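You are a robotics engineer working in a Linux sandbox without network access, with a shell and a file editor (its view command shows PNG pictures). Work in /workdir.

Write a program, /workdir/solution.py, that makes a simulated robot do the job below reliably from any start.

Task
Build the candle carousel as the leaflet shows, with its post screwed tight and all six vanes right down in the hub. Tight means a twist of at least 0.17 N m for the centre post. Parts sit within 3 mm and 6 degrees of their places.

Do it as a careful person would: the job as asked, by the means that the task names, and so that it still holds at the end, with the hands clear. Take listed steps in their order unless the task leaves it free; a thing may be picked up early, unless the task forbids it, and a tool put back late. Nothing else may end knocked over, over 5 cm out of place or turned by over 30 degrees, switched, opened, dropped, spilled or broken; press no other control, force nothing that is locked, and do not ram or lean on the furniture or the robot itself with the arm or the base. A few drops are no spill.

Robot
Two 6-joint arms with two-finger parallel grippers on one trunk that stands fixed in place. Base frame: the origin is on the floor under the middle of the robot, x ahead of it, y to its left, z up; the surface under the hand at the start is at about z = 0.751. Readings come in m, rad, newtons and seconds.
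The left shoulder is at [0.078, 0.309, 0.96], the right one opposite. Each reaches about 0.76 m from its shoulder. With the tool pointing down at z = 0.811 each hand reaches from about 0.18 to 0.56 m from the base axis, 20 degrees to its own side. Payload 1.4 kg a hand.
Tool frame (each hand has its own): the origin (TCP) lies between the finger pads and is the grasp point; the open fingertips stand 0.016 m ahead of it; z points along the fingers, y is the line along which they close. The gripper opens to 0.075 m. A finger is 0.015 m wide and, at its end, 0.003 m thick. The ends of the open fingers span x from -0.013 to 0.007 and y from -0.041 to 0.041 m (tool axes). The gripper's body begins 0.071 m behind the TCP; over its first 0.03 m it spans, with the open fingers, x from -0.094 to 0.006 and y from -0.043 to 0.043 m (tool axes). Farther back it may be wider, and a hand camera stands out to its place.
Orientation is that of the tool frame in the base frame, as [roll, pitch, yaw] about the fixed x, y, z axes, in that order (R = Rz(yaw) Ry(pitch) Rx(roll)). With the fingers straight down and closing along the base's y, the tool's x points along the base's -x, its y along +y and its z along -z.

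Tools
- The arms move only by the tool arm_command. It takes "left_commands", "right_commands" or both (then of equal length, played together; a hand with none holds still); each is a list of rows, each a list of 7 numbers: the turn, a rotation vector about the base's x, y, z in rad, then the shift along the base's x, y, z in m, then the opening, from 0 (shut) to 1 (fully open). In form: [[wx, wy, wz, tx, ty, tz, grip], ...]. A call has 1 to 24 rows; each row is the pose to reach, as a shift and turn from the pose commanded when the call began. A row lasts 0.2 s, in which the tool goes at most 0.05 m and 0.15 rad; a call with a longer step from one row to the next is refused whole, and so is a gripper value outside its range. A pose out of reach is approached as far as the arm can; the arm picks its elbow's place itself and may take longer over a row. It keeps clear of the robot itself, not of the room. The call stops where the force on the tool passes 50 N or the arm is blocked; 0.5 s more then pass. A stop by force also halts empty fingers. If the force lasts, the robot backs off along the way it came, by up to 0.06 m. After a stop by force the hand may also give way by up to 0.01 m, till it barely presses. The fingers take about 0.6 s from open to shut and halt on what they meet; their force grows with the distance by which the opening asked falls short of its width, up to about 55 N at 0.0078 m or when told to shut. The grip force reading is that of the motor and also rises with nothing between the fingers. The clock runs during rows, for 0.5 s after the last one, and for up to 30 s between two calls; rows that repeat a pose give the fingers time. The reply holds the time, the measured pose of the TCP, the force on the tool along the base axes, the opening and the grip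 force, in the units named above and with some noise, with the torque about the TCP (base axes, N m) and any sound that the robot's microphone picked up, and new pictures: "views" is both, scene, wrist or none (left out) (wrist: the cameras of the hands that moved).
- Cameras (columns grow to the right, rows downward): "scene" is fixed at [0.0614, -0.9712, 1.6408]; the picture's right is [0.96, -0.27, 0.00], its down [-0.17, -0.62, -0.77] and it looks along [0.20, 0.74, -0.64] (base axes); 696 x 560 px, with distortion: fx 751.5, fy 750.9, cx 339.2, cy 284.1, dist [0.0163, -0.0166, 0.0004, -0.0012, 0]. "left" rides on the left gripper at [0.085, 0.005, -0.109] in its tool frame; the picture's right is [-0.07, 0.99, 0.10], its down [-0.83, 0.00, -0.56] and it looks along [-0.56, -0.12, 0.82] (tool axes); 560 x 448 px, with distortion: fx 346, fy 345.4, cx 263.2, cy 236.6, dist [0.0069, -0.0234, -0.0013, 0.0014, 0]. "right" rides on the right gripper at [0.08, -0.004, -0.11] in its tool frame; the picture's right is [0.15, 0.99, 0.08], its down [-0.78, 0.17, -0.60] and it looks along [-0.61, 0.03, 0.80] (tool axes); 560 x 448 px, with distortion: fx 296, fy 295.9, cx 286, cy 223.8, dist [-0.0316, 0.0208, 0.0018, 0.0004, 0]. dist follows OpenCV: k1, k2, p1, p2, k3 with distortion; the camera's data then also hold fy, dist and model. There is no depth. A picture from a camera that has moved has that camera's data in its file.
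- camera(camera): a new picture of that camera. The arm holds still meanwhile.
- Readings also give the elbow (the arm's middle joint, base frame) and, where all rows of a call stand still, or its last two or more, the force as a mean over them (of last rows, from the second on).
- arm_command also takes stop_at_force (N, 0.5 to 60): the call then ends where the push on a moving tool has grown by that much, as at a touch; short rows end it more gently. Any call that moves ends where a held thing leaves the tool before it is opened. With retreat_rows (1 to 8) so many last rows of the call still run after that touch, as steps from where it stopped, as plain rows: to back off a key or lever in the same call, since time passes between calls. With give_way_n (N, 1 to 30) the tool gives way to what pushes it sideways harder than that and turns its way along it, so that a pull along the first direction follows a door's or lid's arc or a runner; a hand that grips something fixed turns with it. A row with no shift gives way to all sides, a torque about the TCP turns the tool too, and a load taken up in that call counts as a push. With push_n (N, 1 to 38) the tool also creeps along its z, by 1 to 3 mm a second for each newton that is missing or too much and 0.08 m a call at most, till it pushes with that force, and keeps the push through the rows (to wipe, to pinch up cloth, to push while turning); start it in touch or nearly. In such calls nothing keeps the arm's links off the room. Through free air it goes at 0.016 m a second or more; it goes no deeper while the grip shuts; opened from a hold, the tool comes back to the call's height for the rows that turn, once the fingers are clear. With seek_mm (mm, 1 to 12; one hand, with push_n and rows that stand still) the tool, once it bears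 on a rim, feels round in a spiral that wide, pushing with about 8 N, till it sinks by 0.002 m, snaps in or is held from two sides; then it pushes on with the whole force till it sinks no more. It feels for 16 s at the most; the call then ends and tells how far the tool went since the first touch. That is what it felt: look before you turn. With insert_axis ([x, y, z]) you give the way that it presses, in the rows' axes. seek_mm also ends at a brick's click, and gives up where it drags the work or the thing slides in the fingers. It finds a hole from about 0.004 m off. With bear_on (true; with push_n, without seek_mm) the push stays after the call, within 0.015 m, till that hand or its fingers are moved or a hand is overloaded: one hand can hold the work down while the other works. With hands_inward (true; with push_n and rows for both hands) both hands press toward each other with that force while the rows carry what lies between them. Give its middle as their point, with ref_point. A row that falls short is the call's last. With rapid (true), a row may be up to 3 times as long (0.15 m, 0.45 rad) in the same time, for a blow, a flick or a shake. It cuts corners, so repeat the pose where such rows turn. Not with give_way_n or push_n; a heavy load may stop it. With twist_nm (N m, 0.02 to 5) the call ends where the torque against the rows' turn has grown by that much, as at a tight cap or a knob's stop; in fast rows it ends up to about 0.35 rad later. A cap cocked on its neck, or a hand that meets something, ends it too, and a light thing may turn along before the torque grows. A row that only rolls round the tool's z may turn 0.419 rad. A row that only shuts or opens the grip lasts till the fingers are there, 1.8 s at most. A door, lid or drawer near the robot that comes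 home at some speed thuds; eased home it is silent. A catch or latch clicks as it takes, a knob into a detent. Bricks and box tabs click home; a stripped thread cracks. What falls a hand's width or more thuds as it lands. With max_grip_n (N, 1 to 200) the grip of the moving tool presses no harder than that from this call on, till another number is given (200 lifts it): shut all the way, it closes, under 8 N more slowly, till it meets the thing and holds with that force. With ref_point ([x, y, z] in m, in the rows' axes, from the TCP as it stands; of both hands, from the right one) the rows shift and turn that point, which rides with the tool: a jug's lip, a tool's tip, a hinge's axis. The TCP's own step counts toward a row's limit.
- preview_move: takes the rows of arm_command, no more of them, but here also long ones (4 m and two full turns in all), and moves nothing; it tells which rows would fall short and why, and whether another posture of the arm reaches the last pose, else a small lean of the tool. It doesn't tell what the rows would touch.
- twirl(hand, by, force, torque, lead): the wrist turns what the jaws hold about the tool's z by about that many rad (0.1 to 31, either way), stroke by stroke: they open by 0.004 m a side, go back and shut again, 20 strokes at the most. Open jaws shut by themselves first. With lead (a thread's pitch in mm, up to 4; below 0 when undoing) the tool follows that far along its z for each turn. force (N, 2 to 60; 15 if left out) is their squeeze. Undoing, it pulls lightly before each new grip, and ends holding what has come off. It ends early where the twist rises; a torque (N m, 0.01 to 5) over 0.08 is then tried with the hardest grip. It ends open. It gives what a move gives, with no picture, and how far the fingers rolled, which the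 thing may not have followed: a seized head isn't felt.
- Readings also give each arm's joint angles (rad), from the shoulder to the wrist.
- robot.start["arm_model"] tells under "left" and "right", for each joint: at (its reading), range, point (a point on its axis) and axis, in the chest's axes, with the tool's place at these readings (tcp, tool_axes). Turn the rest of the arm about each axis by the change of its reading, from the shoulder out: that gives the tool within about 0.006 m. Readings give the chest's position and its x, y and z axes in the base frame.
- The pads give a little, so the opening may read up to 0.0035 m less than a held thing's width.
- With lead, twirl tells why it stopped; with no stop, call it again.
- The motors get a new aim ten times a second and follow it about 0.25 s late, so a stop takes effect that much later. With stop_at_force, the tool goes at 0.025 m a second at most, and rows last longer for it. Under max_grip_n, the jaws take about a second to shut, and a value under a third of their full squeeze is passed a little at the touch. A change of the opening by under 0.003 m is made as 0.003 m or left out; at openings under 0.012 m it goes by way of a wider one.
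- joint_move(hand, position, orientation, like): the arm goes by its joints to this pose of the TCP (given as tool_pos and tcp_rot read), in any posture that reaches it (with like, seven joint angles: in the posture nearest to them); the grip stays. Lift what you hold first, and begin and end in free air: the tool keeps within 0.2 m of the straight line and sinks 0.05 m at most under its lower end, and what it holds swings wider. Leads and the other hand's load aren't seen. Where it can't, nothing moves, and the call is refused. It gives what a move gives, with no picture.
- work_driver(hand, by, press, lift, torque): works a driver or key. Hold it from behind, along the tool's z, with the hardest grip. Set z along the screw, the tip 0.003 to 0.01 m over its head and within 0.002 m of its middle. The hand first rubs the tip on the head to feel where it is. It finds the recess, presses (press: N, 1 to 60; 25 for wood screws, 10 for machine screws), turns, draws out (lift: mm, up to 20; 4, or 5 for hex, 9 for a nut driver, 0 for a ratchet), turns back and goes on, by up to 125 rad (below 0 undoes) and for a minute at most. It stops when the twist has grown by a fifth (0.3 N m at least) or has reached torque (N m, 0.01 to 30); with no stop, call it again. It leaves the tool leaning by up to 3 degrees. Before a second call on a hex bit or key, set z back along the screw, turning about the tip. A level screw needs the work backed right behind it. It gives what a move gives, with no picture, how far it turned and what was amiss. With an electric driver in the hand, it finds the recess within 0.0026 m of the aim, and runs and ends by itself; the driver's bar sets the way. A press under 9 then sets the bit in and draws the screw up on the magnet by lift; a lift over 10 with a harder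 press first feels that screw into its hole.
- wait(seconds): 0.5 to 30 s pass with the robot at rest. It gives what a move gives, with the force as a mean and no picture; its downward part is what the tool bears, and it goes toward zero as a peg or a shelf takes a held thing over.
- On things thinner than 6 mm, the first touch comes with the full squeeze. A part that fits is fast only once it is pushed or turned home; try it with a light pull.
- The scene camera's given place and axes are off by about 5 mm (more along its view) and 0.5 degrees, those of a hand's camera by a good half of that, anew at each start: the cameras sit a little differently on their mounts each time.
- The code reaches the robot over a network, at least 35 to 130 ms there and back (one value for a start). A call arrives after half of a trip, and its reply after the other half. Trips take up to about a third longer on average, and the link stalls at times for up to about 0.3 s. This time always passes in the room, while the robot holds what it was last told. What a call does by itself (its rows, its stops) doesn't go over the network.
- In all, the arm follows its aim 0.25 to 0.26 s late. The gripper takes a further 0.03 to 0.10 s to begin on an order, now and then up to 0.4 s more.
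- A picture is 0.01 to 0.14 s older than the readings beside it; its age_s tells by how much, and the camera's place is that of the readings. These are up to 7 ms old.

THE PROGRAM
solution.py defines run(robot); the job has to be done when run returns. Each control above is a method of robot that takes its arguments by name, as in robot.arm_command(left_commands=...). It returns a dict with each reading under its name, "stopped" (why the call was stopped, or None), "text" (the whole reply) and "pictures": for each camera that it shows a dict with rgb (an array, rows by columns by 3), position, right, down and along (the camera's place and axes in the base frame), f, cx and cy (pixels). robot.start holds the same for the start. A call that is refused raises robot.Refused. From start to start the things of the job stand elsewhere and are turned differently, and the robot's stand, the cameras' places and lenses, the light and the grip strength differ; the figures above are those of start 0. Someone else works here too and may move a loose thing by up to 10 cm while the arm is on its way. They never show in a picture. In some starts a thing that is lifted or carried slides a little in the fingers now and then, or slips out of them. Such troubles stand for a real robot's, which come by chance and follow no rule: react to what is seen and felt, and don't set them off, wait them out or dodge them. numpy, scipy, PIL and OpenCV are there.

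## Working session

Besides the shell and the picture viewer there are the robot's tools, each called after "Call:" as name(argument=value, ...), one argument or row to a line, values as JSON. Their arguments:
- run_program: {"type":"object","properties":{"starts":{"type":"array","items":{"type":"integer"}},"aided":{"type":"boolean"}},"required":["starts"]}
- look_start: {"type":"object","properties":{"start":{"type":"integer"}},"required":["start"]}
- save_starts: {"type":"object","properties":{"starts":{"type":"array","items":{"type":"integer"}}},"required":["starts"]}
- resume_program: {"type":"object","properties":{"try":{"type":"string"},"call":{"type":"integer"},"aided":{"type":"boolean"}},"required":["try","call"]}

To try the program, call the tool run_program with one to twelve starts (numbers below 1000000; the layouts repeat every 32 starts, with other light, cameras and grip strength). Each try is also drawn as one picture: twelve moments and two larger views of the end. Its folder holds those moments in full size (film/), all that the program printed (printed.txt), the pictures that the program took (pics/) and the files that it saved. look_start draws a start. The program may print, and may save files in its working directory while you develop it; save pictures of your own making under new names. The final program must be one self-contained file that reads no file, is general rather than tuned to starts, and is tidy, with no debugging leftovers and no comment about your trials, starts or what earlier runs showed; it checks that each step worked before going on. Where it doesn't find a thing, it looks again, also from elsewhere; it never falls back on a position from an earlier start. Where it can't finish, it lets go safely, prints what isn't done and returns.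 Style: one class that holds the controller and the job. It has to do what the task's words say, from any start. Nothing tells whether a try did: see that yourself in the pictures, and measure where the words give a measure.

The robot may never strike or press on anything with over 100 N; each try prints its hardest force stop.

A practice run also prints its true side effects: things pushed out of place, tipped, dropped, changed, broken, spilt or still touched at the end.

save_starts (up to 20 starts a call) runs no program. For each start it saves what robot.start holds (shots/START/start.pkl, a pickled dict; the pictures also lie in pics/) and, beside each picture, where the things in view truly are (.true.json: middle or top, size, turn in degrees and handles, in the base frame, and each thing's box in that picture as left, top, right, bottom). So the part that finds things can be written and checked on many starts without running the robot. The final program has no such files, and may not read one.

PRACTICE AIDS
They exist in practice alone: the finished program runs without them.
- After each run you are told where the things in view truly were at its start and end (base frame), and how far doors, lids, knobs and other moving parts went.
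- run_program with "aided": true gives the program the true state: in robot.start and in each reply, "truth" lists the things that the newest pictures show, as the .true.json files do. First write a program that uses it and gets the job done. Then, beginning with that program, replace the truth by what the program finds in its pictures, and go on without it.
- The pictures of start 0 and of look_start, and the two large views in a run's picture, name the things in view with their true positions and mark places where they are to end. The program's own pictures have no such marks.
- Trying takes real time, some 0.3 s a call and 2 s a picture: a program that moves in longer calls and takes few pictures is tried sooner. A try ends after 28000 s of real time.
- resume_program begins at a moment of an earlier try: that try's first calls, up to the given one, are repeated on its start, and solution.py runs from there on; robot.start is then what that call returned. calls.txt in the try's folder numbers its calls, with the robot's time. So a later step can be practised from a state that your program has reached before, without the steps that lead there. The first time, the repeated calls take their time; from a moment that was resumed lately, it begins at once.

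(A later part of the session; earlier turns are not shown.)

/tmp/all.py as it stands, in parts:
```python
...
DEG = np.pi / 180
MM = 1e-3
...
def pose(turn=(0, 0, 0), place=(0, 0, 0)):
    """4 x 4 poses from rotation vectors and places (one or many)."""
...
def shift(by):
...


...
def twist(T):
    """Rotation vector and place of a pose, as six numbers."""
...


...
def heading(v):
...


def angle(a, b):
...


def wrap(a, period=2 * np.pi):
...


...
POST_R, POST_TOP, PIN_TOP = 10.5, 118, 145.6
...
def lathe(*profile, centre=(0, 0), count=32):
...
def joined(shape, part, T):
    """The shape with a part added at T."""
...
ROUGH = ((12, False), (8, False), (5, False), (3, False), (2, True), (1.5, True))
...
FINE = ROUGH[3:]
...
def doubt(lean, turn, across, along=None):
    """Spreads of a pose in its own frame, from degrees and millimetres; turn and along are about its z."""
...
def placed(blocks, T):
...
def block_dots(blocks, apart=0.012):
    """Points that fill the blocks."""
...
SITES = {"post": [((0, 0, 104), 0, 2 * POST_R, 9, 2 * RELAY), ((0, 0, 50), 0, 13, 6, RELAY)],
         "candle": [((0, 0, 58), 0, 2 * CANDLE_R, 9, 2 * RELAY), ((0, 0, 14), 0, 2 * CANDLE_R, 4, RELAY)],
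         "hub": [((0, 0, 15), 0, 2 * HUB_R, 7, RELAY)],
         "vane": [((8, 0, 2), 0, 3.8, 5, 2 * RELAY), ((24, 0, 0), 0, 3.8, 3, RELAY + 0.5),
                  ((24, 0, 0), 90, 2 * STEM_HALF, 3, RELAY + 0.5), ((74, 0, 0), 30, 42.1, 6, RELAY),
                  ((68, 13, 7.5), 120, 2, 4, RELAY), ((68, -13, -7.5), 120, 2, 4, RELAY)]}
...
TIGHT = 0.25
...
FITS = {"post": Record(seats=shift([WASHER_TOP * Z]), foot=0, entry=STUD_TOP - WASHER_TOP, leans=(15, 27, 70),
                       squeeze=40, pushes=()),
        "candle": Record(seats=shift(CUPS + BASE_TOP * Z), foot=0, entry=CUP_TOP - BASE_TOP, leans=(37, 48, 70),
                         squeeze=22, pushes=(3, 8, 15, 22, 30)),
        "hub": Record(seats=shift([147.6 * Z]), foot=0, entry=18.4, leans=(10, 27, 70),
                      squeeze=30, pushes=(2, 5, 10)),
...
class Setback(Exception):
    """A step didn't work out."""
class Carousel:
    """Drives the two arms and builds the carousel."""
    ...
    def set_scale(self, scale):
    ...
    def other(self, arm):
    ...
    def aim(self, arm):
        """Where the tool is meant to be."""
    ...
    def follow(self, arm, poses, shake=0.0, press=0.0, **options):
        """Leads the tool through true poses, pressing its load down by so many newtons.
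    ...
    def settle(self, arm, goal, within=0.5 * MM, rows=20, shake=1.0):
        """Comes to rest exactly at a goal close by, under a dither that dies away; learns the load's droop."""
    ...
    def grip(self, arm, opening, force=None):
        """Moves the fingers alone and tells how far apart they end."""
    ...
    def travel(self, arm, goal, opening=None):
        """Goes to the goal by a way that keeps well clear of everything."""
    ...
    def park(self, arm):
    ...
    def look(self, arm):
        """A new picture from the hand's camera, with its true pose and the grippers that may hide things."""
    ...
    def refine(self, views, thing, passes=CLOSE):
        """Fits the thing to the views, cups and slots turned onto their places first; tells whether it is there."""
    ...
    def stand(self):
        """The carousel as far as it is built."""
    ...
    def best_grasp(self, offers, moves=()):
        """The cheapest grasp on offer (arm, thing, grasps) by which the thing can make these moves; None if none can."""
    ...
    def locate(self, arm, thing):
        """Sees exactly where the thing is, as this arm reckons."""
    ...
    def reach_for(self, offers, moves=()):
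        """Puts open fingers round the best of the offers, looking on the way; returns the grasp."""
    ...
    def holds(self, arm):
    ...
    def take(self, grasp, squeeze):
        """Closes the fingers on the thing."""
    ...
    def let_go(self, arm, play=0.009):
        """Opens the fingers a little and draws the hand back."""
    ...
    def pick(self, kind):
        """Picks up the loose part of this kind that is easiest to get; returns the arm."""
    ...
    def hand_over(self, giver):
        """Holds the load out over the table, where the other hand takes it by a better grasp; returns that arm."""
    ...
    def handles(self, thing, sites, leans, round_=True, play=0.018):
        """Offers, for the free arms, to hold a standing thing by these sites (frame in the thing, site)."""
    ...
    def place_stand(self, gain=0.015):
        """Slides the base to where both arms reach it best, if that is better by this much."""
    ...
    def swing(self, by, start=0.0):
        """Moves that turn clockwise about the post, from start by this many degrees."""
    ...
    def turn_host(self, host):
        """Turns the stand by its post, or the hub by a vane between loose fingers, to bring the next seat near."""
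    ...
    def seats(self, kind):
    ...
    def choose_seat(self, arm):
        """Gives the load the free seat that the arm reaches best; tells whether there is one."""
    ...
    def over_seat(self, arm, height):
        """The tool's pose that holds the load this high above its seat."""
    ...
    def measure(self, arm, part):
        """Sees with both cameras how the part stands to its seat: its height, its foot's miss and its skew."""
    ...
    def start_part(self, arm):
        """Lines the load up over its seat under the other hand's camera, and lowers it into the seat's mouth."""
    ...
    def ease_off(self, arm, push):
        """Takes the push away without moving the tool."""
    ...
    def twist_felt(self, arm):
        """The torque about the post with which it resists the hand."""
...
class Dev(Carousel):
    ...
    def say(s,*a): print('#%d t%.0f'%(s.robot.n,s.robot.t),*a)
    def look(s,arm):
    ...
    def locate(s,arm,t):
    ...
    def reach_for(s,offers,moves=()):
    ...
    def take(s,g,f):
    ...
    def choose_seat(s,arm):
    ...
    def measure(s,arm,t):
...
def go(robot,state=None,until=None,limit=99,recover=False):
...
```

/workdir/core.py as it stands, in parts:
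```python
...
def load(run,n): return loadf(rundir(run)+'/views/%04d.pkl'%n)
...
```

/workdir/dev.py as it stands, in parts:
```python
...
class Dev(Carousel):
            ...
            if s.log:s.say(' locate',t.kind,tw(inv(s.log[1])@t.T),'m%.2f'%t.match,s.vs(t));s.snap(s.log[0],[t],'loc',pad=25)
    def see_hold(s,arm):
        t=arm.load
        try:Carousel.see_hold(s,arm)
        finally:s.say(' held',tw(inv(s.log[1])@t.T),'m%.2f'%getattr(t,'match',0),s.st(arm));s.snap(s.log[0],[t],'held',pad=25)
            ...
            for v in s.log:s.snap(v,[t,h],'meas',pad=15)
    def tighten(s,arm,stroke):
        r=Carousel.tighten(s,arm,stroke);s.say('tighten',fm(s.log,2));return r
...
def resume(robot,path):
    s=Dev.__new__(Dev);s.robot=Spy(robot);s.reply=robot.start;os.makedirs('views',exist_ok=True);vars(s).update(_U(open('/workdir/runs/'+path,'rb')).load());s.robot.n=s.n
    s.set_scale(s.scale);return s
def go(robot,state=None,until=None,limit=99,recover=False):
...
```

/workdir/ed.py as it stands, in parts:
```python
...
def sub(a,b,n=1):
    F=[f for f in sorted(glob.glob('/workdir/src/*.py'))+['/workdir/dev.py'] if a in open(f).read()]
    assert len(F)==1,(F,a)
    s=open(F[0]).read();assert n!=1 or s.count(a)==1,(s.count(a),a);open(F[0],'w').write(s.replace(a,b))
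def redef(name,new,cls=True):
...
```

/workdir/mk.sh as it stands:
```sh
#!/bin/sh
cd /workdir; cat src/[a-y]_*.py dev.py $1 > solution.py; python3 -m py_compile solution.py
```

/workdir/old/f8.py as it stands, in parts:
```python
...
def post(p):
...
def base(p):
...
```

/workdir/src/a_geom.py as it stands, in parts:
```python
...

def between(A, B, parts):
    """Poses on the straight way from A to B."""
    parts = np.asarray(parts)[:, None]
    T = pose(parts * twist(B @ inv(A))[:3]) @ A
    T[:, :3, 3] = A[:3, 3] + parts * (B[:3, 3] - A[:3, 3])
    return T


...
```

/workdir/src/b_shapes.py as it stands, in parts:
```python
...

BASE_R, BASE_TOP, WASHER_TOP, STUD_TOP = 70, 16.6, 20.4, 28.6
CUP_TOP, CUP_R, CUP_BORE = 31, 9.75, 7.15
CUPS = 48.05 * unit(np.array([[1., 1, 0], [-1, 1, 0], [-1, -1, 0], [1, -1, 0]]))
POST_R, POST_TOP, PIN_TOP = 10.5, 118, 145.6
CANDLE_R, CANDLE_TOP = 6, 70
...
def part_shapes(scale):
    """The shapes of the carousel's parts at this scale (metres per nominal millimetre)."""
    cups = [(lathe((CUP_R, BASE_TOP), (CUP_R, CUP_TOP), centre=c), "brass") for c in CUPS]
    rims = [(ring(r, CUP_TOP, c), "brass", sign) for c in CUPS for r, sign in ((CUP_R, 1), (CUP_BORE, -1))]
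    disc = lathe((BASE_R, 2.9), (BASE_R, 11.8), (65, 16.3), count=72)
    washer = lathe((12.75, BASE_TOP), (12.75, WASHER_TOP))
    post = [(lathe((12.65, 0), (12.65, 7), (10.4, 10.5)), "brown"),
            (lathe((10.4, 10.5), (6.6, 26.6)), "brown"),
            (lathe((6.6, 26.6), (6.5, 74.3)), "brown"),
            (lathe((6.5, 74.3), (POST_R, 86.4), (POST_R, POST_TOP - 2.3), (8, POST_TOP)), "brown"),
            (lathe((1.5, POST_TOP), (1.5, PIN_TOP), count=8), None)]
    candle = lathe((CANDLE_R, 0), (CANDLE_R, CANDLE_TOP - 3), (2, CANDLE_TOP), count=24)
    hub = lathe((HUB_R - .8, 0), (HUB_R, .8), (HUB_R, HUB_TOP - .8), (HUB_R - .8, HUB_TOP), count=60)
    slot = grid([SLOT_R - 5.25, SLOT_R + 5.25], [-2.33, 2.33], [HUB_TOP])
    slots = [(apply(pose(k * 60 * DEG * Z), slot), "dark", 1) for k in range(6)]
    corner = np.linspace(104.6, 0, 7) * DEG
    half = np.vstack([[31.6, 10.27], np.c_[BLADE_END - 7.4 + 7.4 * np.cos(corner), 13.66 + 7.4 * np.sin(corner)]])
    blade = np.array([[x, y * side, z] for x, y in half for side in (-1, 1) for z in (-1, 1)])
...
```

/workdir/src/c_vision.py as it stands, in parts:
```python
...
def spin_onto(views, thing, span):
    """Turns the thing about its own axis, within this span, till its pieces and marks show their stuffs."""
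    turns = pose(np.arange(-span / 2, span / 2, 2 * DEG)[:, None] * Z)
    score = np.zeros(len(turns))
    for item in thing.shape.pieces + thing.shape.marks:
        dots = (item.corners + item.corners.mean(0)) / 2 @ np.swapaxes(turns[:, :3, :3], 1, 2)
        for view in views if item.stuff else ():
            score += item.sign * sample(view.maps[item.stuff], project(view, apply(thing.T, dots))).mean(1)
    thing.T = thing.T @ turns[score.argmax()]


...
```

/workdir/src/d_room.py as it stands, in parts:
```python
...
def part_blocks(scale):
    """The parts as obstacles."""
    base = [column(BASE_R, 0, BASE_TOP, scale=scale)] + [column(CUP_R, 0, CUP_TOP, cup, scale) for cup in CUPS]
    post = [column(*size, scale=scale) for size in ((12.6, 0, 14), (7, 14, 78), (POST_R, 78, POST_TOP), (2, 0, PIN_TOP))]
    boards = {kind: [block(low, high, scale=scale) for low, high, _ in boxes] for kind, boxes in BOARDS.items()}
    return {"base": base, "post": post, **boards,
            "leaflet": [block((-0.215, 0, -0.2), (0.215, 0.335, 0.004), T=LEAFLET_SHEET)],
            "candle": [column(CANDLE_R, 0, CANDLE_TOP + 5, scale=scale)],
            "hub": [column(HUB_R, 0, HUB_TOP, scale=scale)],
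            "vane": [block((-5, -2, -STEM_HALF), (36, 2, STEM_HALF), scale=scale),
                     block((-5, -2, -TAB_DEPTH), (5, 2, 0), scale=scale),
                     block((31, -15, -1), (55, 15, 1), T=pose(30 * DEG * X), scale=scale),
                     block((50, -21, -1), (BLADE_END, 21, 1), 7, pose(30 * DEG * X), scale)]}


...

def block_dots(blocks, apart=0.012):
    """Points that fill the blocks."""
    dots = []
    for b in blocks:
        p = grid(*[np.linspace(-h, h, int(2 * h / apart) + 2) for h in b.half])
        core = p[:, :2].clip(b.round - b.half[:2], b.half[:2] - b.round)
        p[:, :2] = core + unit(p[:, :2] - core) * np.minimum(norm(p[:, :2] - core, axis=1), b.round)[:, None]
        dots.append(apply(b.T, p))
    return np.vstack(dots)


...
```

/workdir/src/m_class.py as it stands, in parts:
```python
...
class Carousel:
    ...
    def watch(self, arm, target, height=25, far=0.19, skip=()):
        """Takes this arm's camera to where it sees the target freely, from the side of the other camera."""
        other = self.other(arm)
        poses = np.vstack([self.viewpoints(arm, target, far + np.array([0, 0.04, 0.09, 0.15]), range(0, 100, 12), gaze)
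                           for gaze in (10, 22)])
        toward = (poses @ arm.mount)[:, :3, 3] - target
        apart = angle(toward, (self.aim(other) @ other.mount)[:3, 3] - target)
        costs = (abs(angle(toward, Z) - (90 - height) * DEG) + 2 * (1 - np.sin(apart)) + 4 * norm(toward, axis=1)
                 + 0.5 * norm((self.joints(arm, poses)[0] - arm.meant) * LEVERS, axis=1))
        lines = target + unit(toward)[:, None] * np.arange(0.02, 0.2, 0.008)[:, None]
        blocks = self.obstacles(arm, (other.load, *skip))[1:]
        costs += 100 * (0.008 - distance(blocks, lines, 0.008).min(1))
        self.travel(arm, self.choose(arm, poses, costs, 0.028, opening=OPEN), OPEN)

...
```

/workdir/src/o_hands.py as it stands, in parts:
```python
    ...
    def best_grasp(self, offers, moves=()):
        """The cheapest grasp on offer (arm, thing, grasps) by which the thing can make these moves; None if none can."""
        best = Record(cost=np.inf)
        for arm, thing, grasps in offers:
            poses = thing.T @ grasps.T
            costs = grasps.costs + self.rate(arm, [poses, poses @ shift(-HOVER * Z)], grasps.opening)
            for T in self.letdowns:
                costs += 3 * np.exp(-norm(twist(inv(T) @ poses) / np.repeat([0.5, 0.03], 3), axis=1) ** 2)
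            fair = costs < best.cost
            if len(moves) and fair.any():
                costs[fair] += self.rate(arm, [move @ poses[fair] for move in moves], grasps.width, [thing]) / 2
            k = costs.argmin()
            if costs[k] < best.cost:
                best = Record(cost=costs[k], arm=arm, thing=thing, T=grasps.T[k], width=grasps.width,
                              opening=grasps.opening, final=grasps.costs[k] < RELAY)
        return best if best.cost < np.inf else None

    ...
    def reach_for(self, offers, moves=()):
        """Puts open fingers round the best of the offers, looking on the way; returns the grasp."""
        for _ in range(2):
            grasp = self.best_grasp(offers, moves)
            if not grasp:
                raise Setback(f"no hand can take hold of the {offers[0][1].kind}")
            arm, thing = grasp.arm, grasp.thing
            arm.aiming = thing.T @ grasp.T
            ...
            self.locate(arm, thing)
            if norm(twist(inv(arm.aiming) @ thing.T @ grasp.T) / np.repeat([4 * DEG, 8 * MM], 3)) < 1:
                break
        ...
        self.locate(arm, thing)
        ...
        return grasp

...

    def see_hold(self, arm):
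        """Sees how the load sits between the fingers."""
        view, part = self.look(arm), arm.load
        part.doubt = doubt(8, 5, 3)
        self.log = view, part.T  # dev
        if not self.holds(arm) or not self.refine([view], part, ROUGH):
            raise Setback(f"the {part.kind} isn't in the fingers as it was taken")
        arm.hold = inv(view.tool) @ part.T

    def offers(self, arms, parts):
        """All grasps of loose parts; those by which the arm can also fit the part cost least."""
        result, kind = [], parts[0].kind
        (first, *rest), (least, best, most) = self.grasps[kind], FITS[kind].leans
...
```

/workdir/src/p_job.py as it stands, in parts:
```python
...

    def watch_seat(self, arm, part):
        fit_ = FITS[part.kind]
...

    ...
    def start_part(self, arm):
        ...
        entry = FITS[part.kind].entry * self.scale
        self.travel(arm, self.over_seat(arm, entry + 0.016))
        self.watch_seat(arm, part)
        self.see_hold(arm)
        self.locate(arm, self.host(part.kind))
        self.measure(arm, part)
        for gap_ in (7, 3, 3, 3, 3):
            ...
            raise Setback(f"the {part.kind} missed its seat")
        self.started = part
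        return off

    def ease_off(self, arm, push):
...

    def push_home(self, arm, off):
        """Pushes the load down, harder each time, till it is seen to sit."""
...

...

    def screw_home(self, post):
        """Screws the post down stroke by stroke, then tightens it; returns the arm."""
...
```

```bash
cd /workdir && python3 - <<'E'
import sys;sys.path.insert(0,'/workdir')
from ed import *
sub('70, 16.6, 20.4, 28.6','70, 16.6, 20.2, 28.6')
sub('31, 9.75, 7.15','31.25, 9.7, 7.2')
sub('10.5, 118, 145.6','11, 120.9, 145.8')
sub('''    post = [(lathe((12.65, 0), (12.65, 7), (10.4, 10.5)), "brown"),
            (lathe((10.4, 10.5), (6.6, 26.6)), "brown"),
            (lathe((6.6, 26.6), (6.5, 74.3)), "brown"),
            (lathe((6.5, 74.3), (POST_R, 86.4), (POST_R, POST_TOP - 2.3), (8, POST_TOP)), "brown"),''','''    post = [(lathe((12.95, 0), (12.95, 7.8), (10.5, 11.3)), "brown"),
            (lathe((10.5, 11.3), (6.85, 27.7)), "brown"),
            (lathe((6.85, 27.7), (6.72, 75.6)), "brown"),
            (lathe((6.72, 75.6), (POST_R, 88.2), (POST_R, POST_TOP - 3), (7, POST_TOP)), "brown"),''')
sub('((12.6, 0, 14), (7, 14, 78), (POST_R, 78, POST_TOP)','((13, 0, 14), (7, 14, 78), (POST_R, 78, POST_TOP)')
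sub('''    turns = pose(np.arange(-span / 2, span / 2, 2 * DEG)[:, None] * Z)
    score = np.zeros(len(turns))
''','''    angles = np.arange(-span / 2, span / 2, 2 * DEG)
    turns, score = pose(angles[:, None] * Z), -0.1 * abs(angles)
''')
redef('see_hold','''
    def see_hold(self, arm):
        """Sees that the load sits between the fingers as it was taken, or else how it has slid."""
        view, part = self.look(arm), arm.load
        self.log = view, part.T  # dev
        for spreads, passes, enough in ((doubt(0.5, 0.5, 0.5), FINE, 0.7), (doubt(10, 5, 4), ROUGH[:1] + ROUGH, 0)):
            part.T, part.doubt = view.tool @ arm.hold, spreads
            if self.holds(arm) and self.refine([view], part, passes) and part.match > enough:
                arm.hold = inv(view.tool) @ part.T
                return
        raise Setback(f"the {part.kind} isn't in the fingers as it was taken")
''')
sub('''        self.travel(arm, self.over_seat(arm, entry + 0.016))
        self.watch_seat(arm, part)
        self.see_hold(arm)
        self.locate(arm, self.host(part.kind))
''','''        self.bring_over(arm, entry + 0.016)
        self.watch_seat(arm, part)
''')
sub('''    def watch_seat(self''','''    def bring_over(self, arm, height):
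        """Carries the load over a free seat; where it reaches none, the other hand turns one toward it."""
        host = self.host(arm.load.kind)
        for _ in range(10):
            if self.choose_seat(arm):
                goal = self.over_seat(arm, height)
                self.travel(arm, goal)
                self.see_hold(arm)
                self.locate(arm, host)
                if apart(goal, self.over_seat(arm, height), 12, 15) < 1:
                    return
            else:
                self.park(arm)
                self.turn_host(host)
        raise Setback(f"no seat can be reached with the {arm.load.kind}")

    def watch_seat(self''')
sub('''def between(A, B''','''def apart(A, B, degrees, millimetres):
    """How far poses differ, counting so many degrees or millimetres as one."""
    return norm(twist(inv(A) @ B) / np.repeat([degrees * DEG, millimetres * MM], 3), axis=-1)


def between(A, B''')
sub("np.exp(-norm(twist(inv(T) @ poses) / np.repeat([0.5, 0.03], 3), axis=1) ** 2)","np.exp(-apart(T, poses, 30, 30) ** 2)")
sub("norm(twist(inv(arm.aiming) @ thing.T @ grasp.T) / np.repeat([4 * DEG, 8 * MM], 3)) < 1","apart(arm.aiming, thing.T @ grasp.T, 5, 10) < 1")
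sub('''        apart = angle(toward, (self.aim(other) @ other.mount)[:3, 3] - target)
        costs = (abs(angle(toward, Z) - (90 - height) * DEG) + 2 * (1 - np.sin(apart)) + 4 * norm(toward, axis=1)
''','''        crossing = angle(toward, (self.aim(other) @ other.mount)[:3, 3] - target)
        costs = (abs(angle(toward, Z) - (90 - height) * DEG) + 2 * (1 - np.sin(crossing)) + 4 * norm(toward, axis=1)
                 + angle(-toward, (poses @ arm.mount)[:, :3, 2])
''')
sub('''def block_dots(blocks, apart=0.012):''','''def block_dots(blocks, pitch=0.012):''')
sub("int(2 * h / apart)","int(2 * h / pitch)")
redef('screw_home','''
    def stroke(self, arm, by, push=9):
        """Turns the post clockwise under a light push; returns the twist at the end."""
        poses = self.swing(by) @ self.aim(arm)
        self.follow(arm, poses[np.r_[:len(poses), -1, -1, -1]], 0, push * np.arange(1, len(poses) + 4).clip(0, 3) / 3)
        felt = self.twist_felt(arm)
        self.log = [felt]  # dev
        self.ease_off(arm, push)
        return felt

    def screw_home(self, post):
        """Screws the post down stroke by stroke, then tightens it; returns the arm."""
        offers = self.handles(post, [(np.eye(4), SITES["post"][0])], (15, 60))
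        by = next((by for by in (80, 60) if self.best_grasp(offers, self.swing(by + 10)[-1:])), 40)
        grasp = self.reach_for(offers, self.swing(by + 10)[-1:])
        arm, hard, first = grasp.arm, False, shift(-post.T[:3, 3]) @ self.aim(grasp.arm)
        self.watch_seat(arm, post)
        off = self.measure(arm, post)
        for _ in range(2400 // by):
            before = self.base.T
            self.take(grasp, 200 if hard else 30)
            felt = self.tighten(arm, by) if hard else self.stroke(arm, by)
            self.grip(arm, grasp.opening)
            arm.load = None
            self.locate(arm, self.base)
            post.T = self.base.T @ post.seat @ shift(off.height * Z)
            off = self.measure(arm, post)
            if hard and felt > TIGHT and off.height < 1 * MM:
                return arm
            hard = felt > 0.13 or abs(wrap(heading(self.base.T[:3, 0]) - heading(before[:3, 0]), np.pi / 2)) > 6 * DEG
            goal = shift(post.T[:3, 3]) @ first
            self.follow(arm, self.swing(-by, by) @ goal)
            self.settle(arm, goal, 1.2 * MM, 8, 0.7)
        raise Setback("the post doesn't come tight")
''')
redef('install','''
    def fetch(self, kind):
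        """Gets a part into a hand by a grasp with which it can be fitted; returns the arm."""
        arm = next((arm for arm in self.arms if arm.load), None)
        if not arm:
            self.place_stand(0.04)
            arm = self.pick(kind)
        for _ in range(3):
            if not arm.grasp.final:
                arm = self.hand_over(arm)
        return arm

    def take_again(self, part):
        """Takes hold of a part that stands in its seat, and has the other hand watch; returns the arm."""
        site = ((12, 0, 3), 0, 3.8, 5, 0) if part.kind == "vane" else SITES[part.kind][0]
        grasp = self.reach_for(self.handles(part, [(np.eye(4), site)], FITS[part.kind].leans[::2], part.kind != "vane", 0.011))
        self.take(grasp, FITS[part.kind].squeeze)
        self.watch_seat(grasp.arm, part)
        return grasp.arm

    def install(self, kind):
        """Fetches a part, fits it and checks that it sits. After a setback it goes on from where things stand."""
        arm = None
        if not self.started:
            arm = self.fetch(kind)
            self.start_part(arm)
        part = self.started
        if kind == "post":
            if arm:
                self.stroke(arm, 60, 4)
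                self.let_go(arm, 0.018)
                self.park(self.other(arm))
            arm = self.screw_home(part)
        else:
            arm = arm or self.take_again(part)
            self.push_home(arm)
        self.let_go(arm)
        off = self.measure(arm, part)
        if off.height > 1.5 * MM or off.miss > 2 * MM or off.skew > 5 * DEG:
            raise Setback(f"the {kind} doesn't sit right down")
        self.fitted[kind].append(part.number)
        self.started = None
        if kind == "hub":
            self.hub = part
        else:
            host = self.host(kind)
            host.shape = joined(host.shape, part.shape, part.seat)
            host.blocks = host.blocks + placed(part.blocks, part.seat)
            self.things.remove(part)
        self.park(self.other(arm))
        self.park(arm)
''')
redef('push_home','''
    def push_home(self, arm):
        """Pushes the load down, harder each time, till it is seen to sit."""
        part, push, height = arm.load, 0, np.inf
        self.grip(arm, 0, FITS[part.kind].squeeze)
        self.measure(arm, part)
        for harder in FITS[part.kind].pushes:
            parts = (np.arange(1, 21) / 14).clip(0, 1)
            self.follow(arm, between(self.aim(arm), self.over_seat(arm, -1 * MM), parts),
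                        np.r_[[0.5] * 16, 0.3, 0, 0, 0], push + parts * (harder - push))
            push, off = harder, self.measure(arm, part)
            if off.height < 0.3 * MM or height - 0.3 * MM < off.height < 1 * MM or off.miss > 3 * MM:
                break
            height = off.height
        self.ease_off(arm, push)
''')
sub('''        self.started = part
        return off
''','''        self.started = part
''')
sub('''    def tighten(s,arm,stroke):''','''    def stroke(s,arm,*a):
        r=Carousel.stroke(s,arm,*a);s.say('stroke %.2f'%r);return r
    def tighten(s,arm,stroke):''')
sub("s.set_scale(s.scale);return s","""s.set_scale(s.scale);reshape(s);return s
def reshape(s):
    for t in s.things:t.shape,t.blocks=s.shapes[t.kind],s.blocks[t.kind]
    for k,L in s.fitted.items():
        for i in L if k!='hub' else ():h=s.host(k);h.shape=joined(h.shape,s.shapes[k],s.seats(k)[i]);h.blocks=h.blocks+placed(s.blocks[k],s.seats(k)[i])""")
E
cat > x1.py <<'E'
def run(robot):
    go(robot,'026_start0/state_615.pkl',until=lambda s,n,*a:len(s.fitted['vane'])>2,limit=1)
E
./mk.sh x1.py
```

```text
(no output)
```

Call:
resume_program(
  try="026_start0",
  call=615,
  aided=true,
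)

```text
start 0: the program ran to its end; ended at 1334 s after 158 calls; force stops 0; side effects: carousel candle is still touched; picture: runs/027_start0/film.png
truly, at the start (base frame, m): carousel base middle [0.431, -0.03, 0.769], turned -178.0 degrees; thin red candle middle [0.345, -0.229, 0.808], turned 84.0 degrees; thin red candle middle [0.347, -0.281, 0.808], turned -5.0 degrees; thin red candle middle [0.349, -0.332, 0.808], turned -32.0 degrees; thin red candle middle [0.351, -0.384, 0.808], turned 1.0 degrees; vane hub middle [0.448, -0.176, 0.776], turned 145.0 degrees; wooden vane middle [0.27, 0.297, 0.764], turned -68.0 degrees; wooden vane middle [0.405, 0.321, 0.785], turned -86.0 degrees; wooden vane middle [0.542, 0.326, 0.764], turned 5.0 degrees; wooden vane middle [0.327, 0.183, 0.785], turned -86.0 degrees; wooden vane middle [0.415, 0.189, 0.785], turned -86.0 degrees; wooden vane middle [0.502, 0.196, 0.785], turned -86.0 degrees; centre post middle [0.493, -0.36, 0.844], turned -51.0 degrees; vane board middle [0.41, 0.253, 0.768], turned -86.0 degrees; carousel post board middle [0.435, -0.303, 0.766], turned -88.0 degrees; black bag middle [0.079, 0.782, 0.95], its own corners [[-0.045, 0.581, 0.949], [0.218, 0.592, 0.952], [0.202, 0.991, 0.949], [-0.061, 0.98, 0.949]], 100% lying open
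truly, at the end (base frame, m): carousel base middle [0.36, -0.021, 0.769], turned 166.0 degrees; thin red candle middle [0.388, -0.066, 0.812], turned -133.0 degrees; thin red candle middle [0.314, -0.048, 0.813], turned 108.0 degrees; thin red candle middle [0.334, 0.027, 0.84], turned -19.0 degrees; thin red candle middle [0.351, -0.384, 0.808], turned 1.0 degrees; vane hub middle [0.448, -0.176, 0.776], turned 145.0 degrees; wooden vane middle [0.27, 0.297, 0.764], turned -68.0 degrees; wooden vane middle [0.542, 0.326, 0.764], turned 5.0 degrees; wooden vane middle [0.327, 0.183, 0.785], turned -86.0 degrees; wooden vane middle [0.415, 0.189, 0.785], turned -86.0 degrees; wooden vane middle [0.502, 0.196, 0.785], turned -86.0 degrees; centre post middle [0.36, -0.021, 0.856], turned -118.0 degrees; vane board middle [0.41, 0.253, 0.768], turned -86.0 degrees; mould half middle [0.682, 0.246, 0.805], turned 11.0 degrees; carousel leaflet middle [0.686, -0.064, 0.884], turned -87.0 degrees; carousel post board middle [0.435, -0.303, 0.766], turned -88.0 degrees
```

```bash
cd /workdir && ./lg
```

```text
== 027_start0
#615 t950 CHECKPOINT install candle
#617 t953  locate candle (0.4 1.0 -0.1)d (4.7 3.8 0.8)mm m0.99 err(11 5 -4) tilt 0/0
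#619 t955  locate candle (-0.3 0.3 0.0)d (-1.1 -1.4 -0.1)mm m0.94 err(10 6 -4) tilt 1/0
#622 t964 grasp right candle cost 1.7 final w13 lean 45 slack 0.65 lag(0.1 0.3 -0.4) F(0 1 -0) w31.4
#626 t972  held (-0.9 -1.0 0.0)d (-0.1 -0.5 -0.1)mm m0.87 lag(-1.3 1.1 -3.0) F(0 -0 -1) w12.6
#626 t972 seat 3 cost 0.6
#629 t979  held (7.2 -6.1 0.4)d (-2.7 -1.9 2.0)mm m0.77 lag(1.3 0.4 4.6) F(-1 -0 -0) w12.6
#630 t979  locate base (0.2 -0.1 1.7)d (2.6 -0.7 -0.1)mm m0.82 err(1 10 -1) tilt 0/0
#630 t979 seat 2 cost 1.7
#632 t983  held (-6.3 5.5 -0.8)d (1.7 1.2 -2.7)mm m0.85 lag(1.9 -0.4 3.0) F(-0 0 -0) w12.6
#633 t983  locate base (-0.3 -0.1 0.2)d (-1.0 0.9 0.3)mm m0.89 err(0 11 -1) tilt 0/0
#633 t983 seat 3 cost 0.6
#635 t987  held (0.5 0.4 -0.0)d (-0.2 0.1 0.0)mm m0.80 lag(1.0 1.1 3.8) F(0 0 -0) w12.6
#636 t987  locate base (0.3 0.1 -0.2)d (1.2 -0.7 -0.5)mm m0.82 err(1 10 -2) tilt 0/0
#639 t992   meas candle h38.9 (0.8 -0.9) (-2.7 -1.9) m0.69 0.89 lag(1.0 1.0 3.8) F(0 0 -0) w12.6 B(360 -21) 166 0
#645 t1012   meas candle h23.9 (-0.6 -0.7) (1.7 1.1) m0.81 0.89 lag(0.0 0.6 0.1) F(-0 1 -1) w12.3 B(360 -21) 166 0
#651 t1032   meas candle h18.7 (-1.1 -0.4) (0.6 -0.1) m0.76 0.85 lag(0.1 -0.5 -0.5) F(0 -0 0) w12.3 B(360 -21) 166 0
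#655 t1043   meas candle h18.3 (-1.1 -0.8) (1.8 1.5) m0.80 0.88 lag(-0.0 0.1 0.3) F(-0 -1 -0) w12.3 B(360 -21) 166 0
#661 t1064   meas candle h19.0 (-0.5 -0.8) (0.7 0.7) m0.75 0.86 lag(0.9 -0.3 -0.4) F(-1 -1 0) w12.3 B(360 -21) 166 0
#667 t1084   meas candle h20.4 (3.1 1.5) (-2.2 -2.0) m0.74 0.88 lag(1.1 0.1 -0.2) F(-0 0 0) w12.3 B(360 -21) 166 0
#670 t1090   meas candle h11.0 (-0.6 -0.5) (-0.0 0.1) m0.81 0.88 lag(1.2 -0.8 2.3) F(2 1 0) w12.3 B(360 -21) 166 0
#673 t1092   meas candle h11.0 (-1.1 -0.8) (0.1 0.2) m0.81 0.87 lag(0.7 -0.7 1.7) F(0 -0 1) w12.3 B(360 -21) 166 0
#676 t1097   meas candle h-0.4 (-0.3 0.3) (-0.1 -0.5) m0.79 0.89 lag(-0.6 -0.5 -0.2) F(-1 0 1) w12.3 B(360 -21) 166 0
#681 t1105   meas candle h0.2 (-1.7 -0.8) (1.0 0.6) m0.80 0.87 lag(-2.3 2.6 -0.8) F(1 -0 0) w22.4 B(360 -21) 166 0
#683 t1114 CHECKPOINT install candle
#685 t1117  locate candle (-0.4 1.2 -0.0)d (5.5 4.2 2.7)mm m0.97 err(11 3 -4) tilt 1/0
#687 t1119  locate candle (0.4 -0.7 0.0)d (-0.3 -0.9 0.3)mm m0.95 err(10 4 -4) tilt 1/0
#690 t1128 grasp right candle cost 1.7 final w13 lean 45 slack 0.68 lag(0.2 0.4 0.0) F(1 -1 0) w31.4
#694 t1137  held (-0.8 -0.6 0.0)d (-0.6 0.1 -0.2)mm m0.83 lag(-0.3 2.5 -1.5) F(0 -1 -0) w12.6
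#694 t1137 seat 2 cost 0.6
#696 t1142  held (-0.1 -0.2 0.0)d (-0.2 -0.1 -0.2)mm m0.76 lag(1.7 -0.9 2.4) F(0 1 -0) w12.6
#697 t1142  locate base (-0.2 -0.0 0.1)d (-0.5 0.8 0.2)mm m0.86 err(-0 12 -1) tilt 0/0
#700 t1145   meas candle h36.5 (-3.2 -5.0) (-1.0 -0.2) m0.85 0.85 lag(1.7 -0.9 2.4) F(-0 0 1) w12.6 B(360 -21) 166 0
#706 t1166   meas candle h22.3 (-1.3 2.0) (0.5 -0.7) m0.81 0.83 lag(-0.5 -0.1 -0.7) F(-0 0 0) w12.6 B(360 -21) 166 0
#711 t1181   meas candle h19.7 (-0.0 -0.6) (0.1 0.4) m0.86 0.86 lag(-0.0 0.1 0.3) F(1 1 -1) w12.6 B(360 -21) 166 0
#714 t1187   meas candle h10.9 (0.2 0.3) (-0.0 -0.1) m0.88 0.84 lag(1.1 -0.4 2.2) F(-0 1 2) w12.6 B(360 -21) 166 0
#717 t1189   meas candle h10.8 (0.2 0.2) (0.0 -0.0) m0.86 0.83 lag(1.0 -0.5 2.1) F(0 0 1) w12.3 B(360 -21) 166 0
#720 t1194   meas candle h-0.1 (-0.2 -0.4) (0.3 0.2) m0.82 0.82 lag(-0.7 -0.8 0.9) F(-0 -1 3) w12.3 B(360 -21) 166 0
#725 t1202   meas candle h1.2 (-0.1 -0.3) (0.1 -0.2) m0.87 0.83 lag(0.6 2.9 0.1) F(1 -0 -1) w22.4 B(360 -21) 166 0
#727 t1209 CHECKPOINT install candle
#729 t1211  locate candle (-0.3 -0.3 0.1)d (6.4 4.0 1.1)mm m0.97 err(12 3 -4) tilt 0/0
#731 t1214  locate candle (-0.3 0.3 0.0)d (-0.8 -0.8 0.6)mm m0.98 err(12 3 -4) tilt 1/0
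#735 t1226 grasp right candle cost 1.7 final w13 lean 45 slack 0.58 lag(-0.1 0.1 -0.0) F(-0 1 -1) w31.4
#739 t1234  held (-0.6 -0.4 0.0)d (-0.4 -0.2 -0.1)mm m0.85 lag(-0.1 0.7 -2.3) F(0 -1 -1) w12.6
#739 t1234 seat 1 cost 1.2
#741 t1240  held (-0.1 -0.1 0.0)d (-0.3 -0.2 -0.1)mm m0.82 lag(3.6 2.7 4.1) F(0 0 -0) w12.6
#742 t1240  locate base (-0.4 0.4 0.2)d (0.6 -1.4 0.8)mm m0.88 err(1 10 -0) tilt 0/0
#745 t1244   meas candle h37.7 (-7.6 2.0) (-0.3 -1.1) m0.89 0.85 lag(3.5 2.7 4.0) F(1 -0 0) w12.6 B(360 -21) 166 0
#751 t1264   meas candle h24.0 (-0.5 0.6) (0.4 -0.4) m0.85 0.82 lag(0.4 0.1 0.4) F(-0 0 0) w12.3 B(360 -21) 166 0
#757 t1284   meas candle h21.0 (-1.0 0.8) (0.4 -0.2) m0.86 0.81 lag(0.6 0.6 1.6) F(-0 -0 -1) w12.3 B(360 -21) 166 0
#763 t1304   meas candle h18.9 (0.4 0.5) (-0.0 -0.1) m0.86 0.82 lag(0.0 0.3 -0.3) F(0 0 0) w12.3 B(360 -21) 166 0
#769 t1325   meas candle h19.9 (-0.5 -0.2) (0.0 -0.0) m0.86 0.82 lag(-0.4 0.5 0.4) F(1 0 -0) w12.3 B(360 -21) 166 0
#772 t1331   meas candle h14.0 (-1.4 1.2) (0.8 -0.0) m0.90 0.81 lag(1.7 0.2 4.8) F(0 0 0) w12.3 B(360 -21) 166 0
Setback: the candle missed its seat.
#773 t1334    at install > start_part
#773 t1334 CHECKPOINT setback
#773 t1334 END real 346 cpu 14 {'post': 1, 'candle': 2, 'hub': 0, 'vane': 0}
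```

```bash
cd /workdir && ls && wc -l src/* dev.py && cat mk.sh x1.py ed.py lg
```

```text
__pycache__
bundle.py
core.py
dev.py
ed.py
fake.py
lg
mk.sh
mont.py
old
pics
runs
shots
sn.py
solution.py
src
start0
t1.py
t2.py
t3.py
t4.py
t5.py
tr.py
v
x1.py
x7.py
   151 src/a_geom.py
    85 src/b_shapes.py
   255 src/c_vision.py
    73 src/d_room.py
    89 src/e_search.py
    41 src/f_grasps.py
   349 src/m_class.py
   247 src/n_survey.py
   177 src/o_hands.py
   316 src/p_job.py
   124 dev.py
  1907 total
#!/bin/sh
cd /workdir; cat src/[a-y]_*.py dev.py $1 > solution.py; python3 -m py_compile solution.py
def run(robot):
    go(robot,'026_start0/state_615.pkl',until=lambda s,n,*a:len(s.fitted['vane'])>2,limit=1)
import glob
def sub(a,b,n=1):
    F=[f for f in sorted(glob.glob('/workdir/src/*.py'))+['/workdir/dev.py'] if a in open(f).read()]
    assert len(F)==1,(F,a)
    s=open(F[0]).read();assert n!=1 or s.count(a)==1,(s.count(a),a);open(F[0],'w').write(s.replace(a,b))
def redef(name,new,cls=True):
    import re
    ind='    ' if cls else ''
    for f in sorted(glob.glob('/workdir/src/*.py')):
        s=open(f).read();m=re.search(r'^(%s@staticmethod\n)?%sdef %s\(.*?\n(?=\n*(%s\S|\S|\Z))'%(ind,ind,name,ind),s,re.S|re.M)
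        if m:open(f,'w').write(s[:m.start()]+new.strip('\n')+'\n'+s[m.end():] if new else s[:m.start()]+s[m.end():].lstrip('\n'));return
    raise KeyError(name)
#!/bin/sh
# lg RUN [from-line] : log of a run
for d in /workdir/runs/${1:-$(ls /workdir/runs | tail -1 | cut -c1-3)}*; do echo "== $(basename $d)"; tail -n +${2:-1} $d/out.txt | cut -c1-200; done
```

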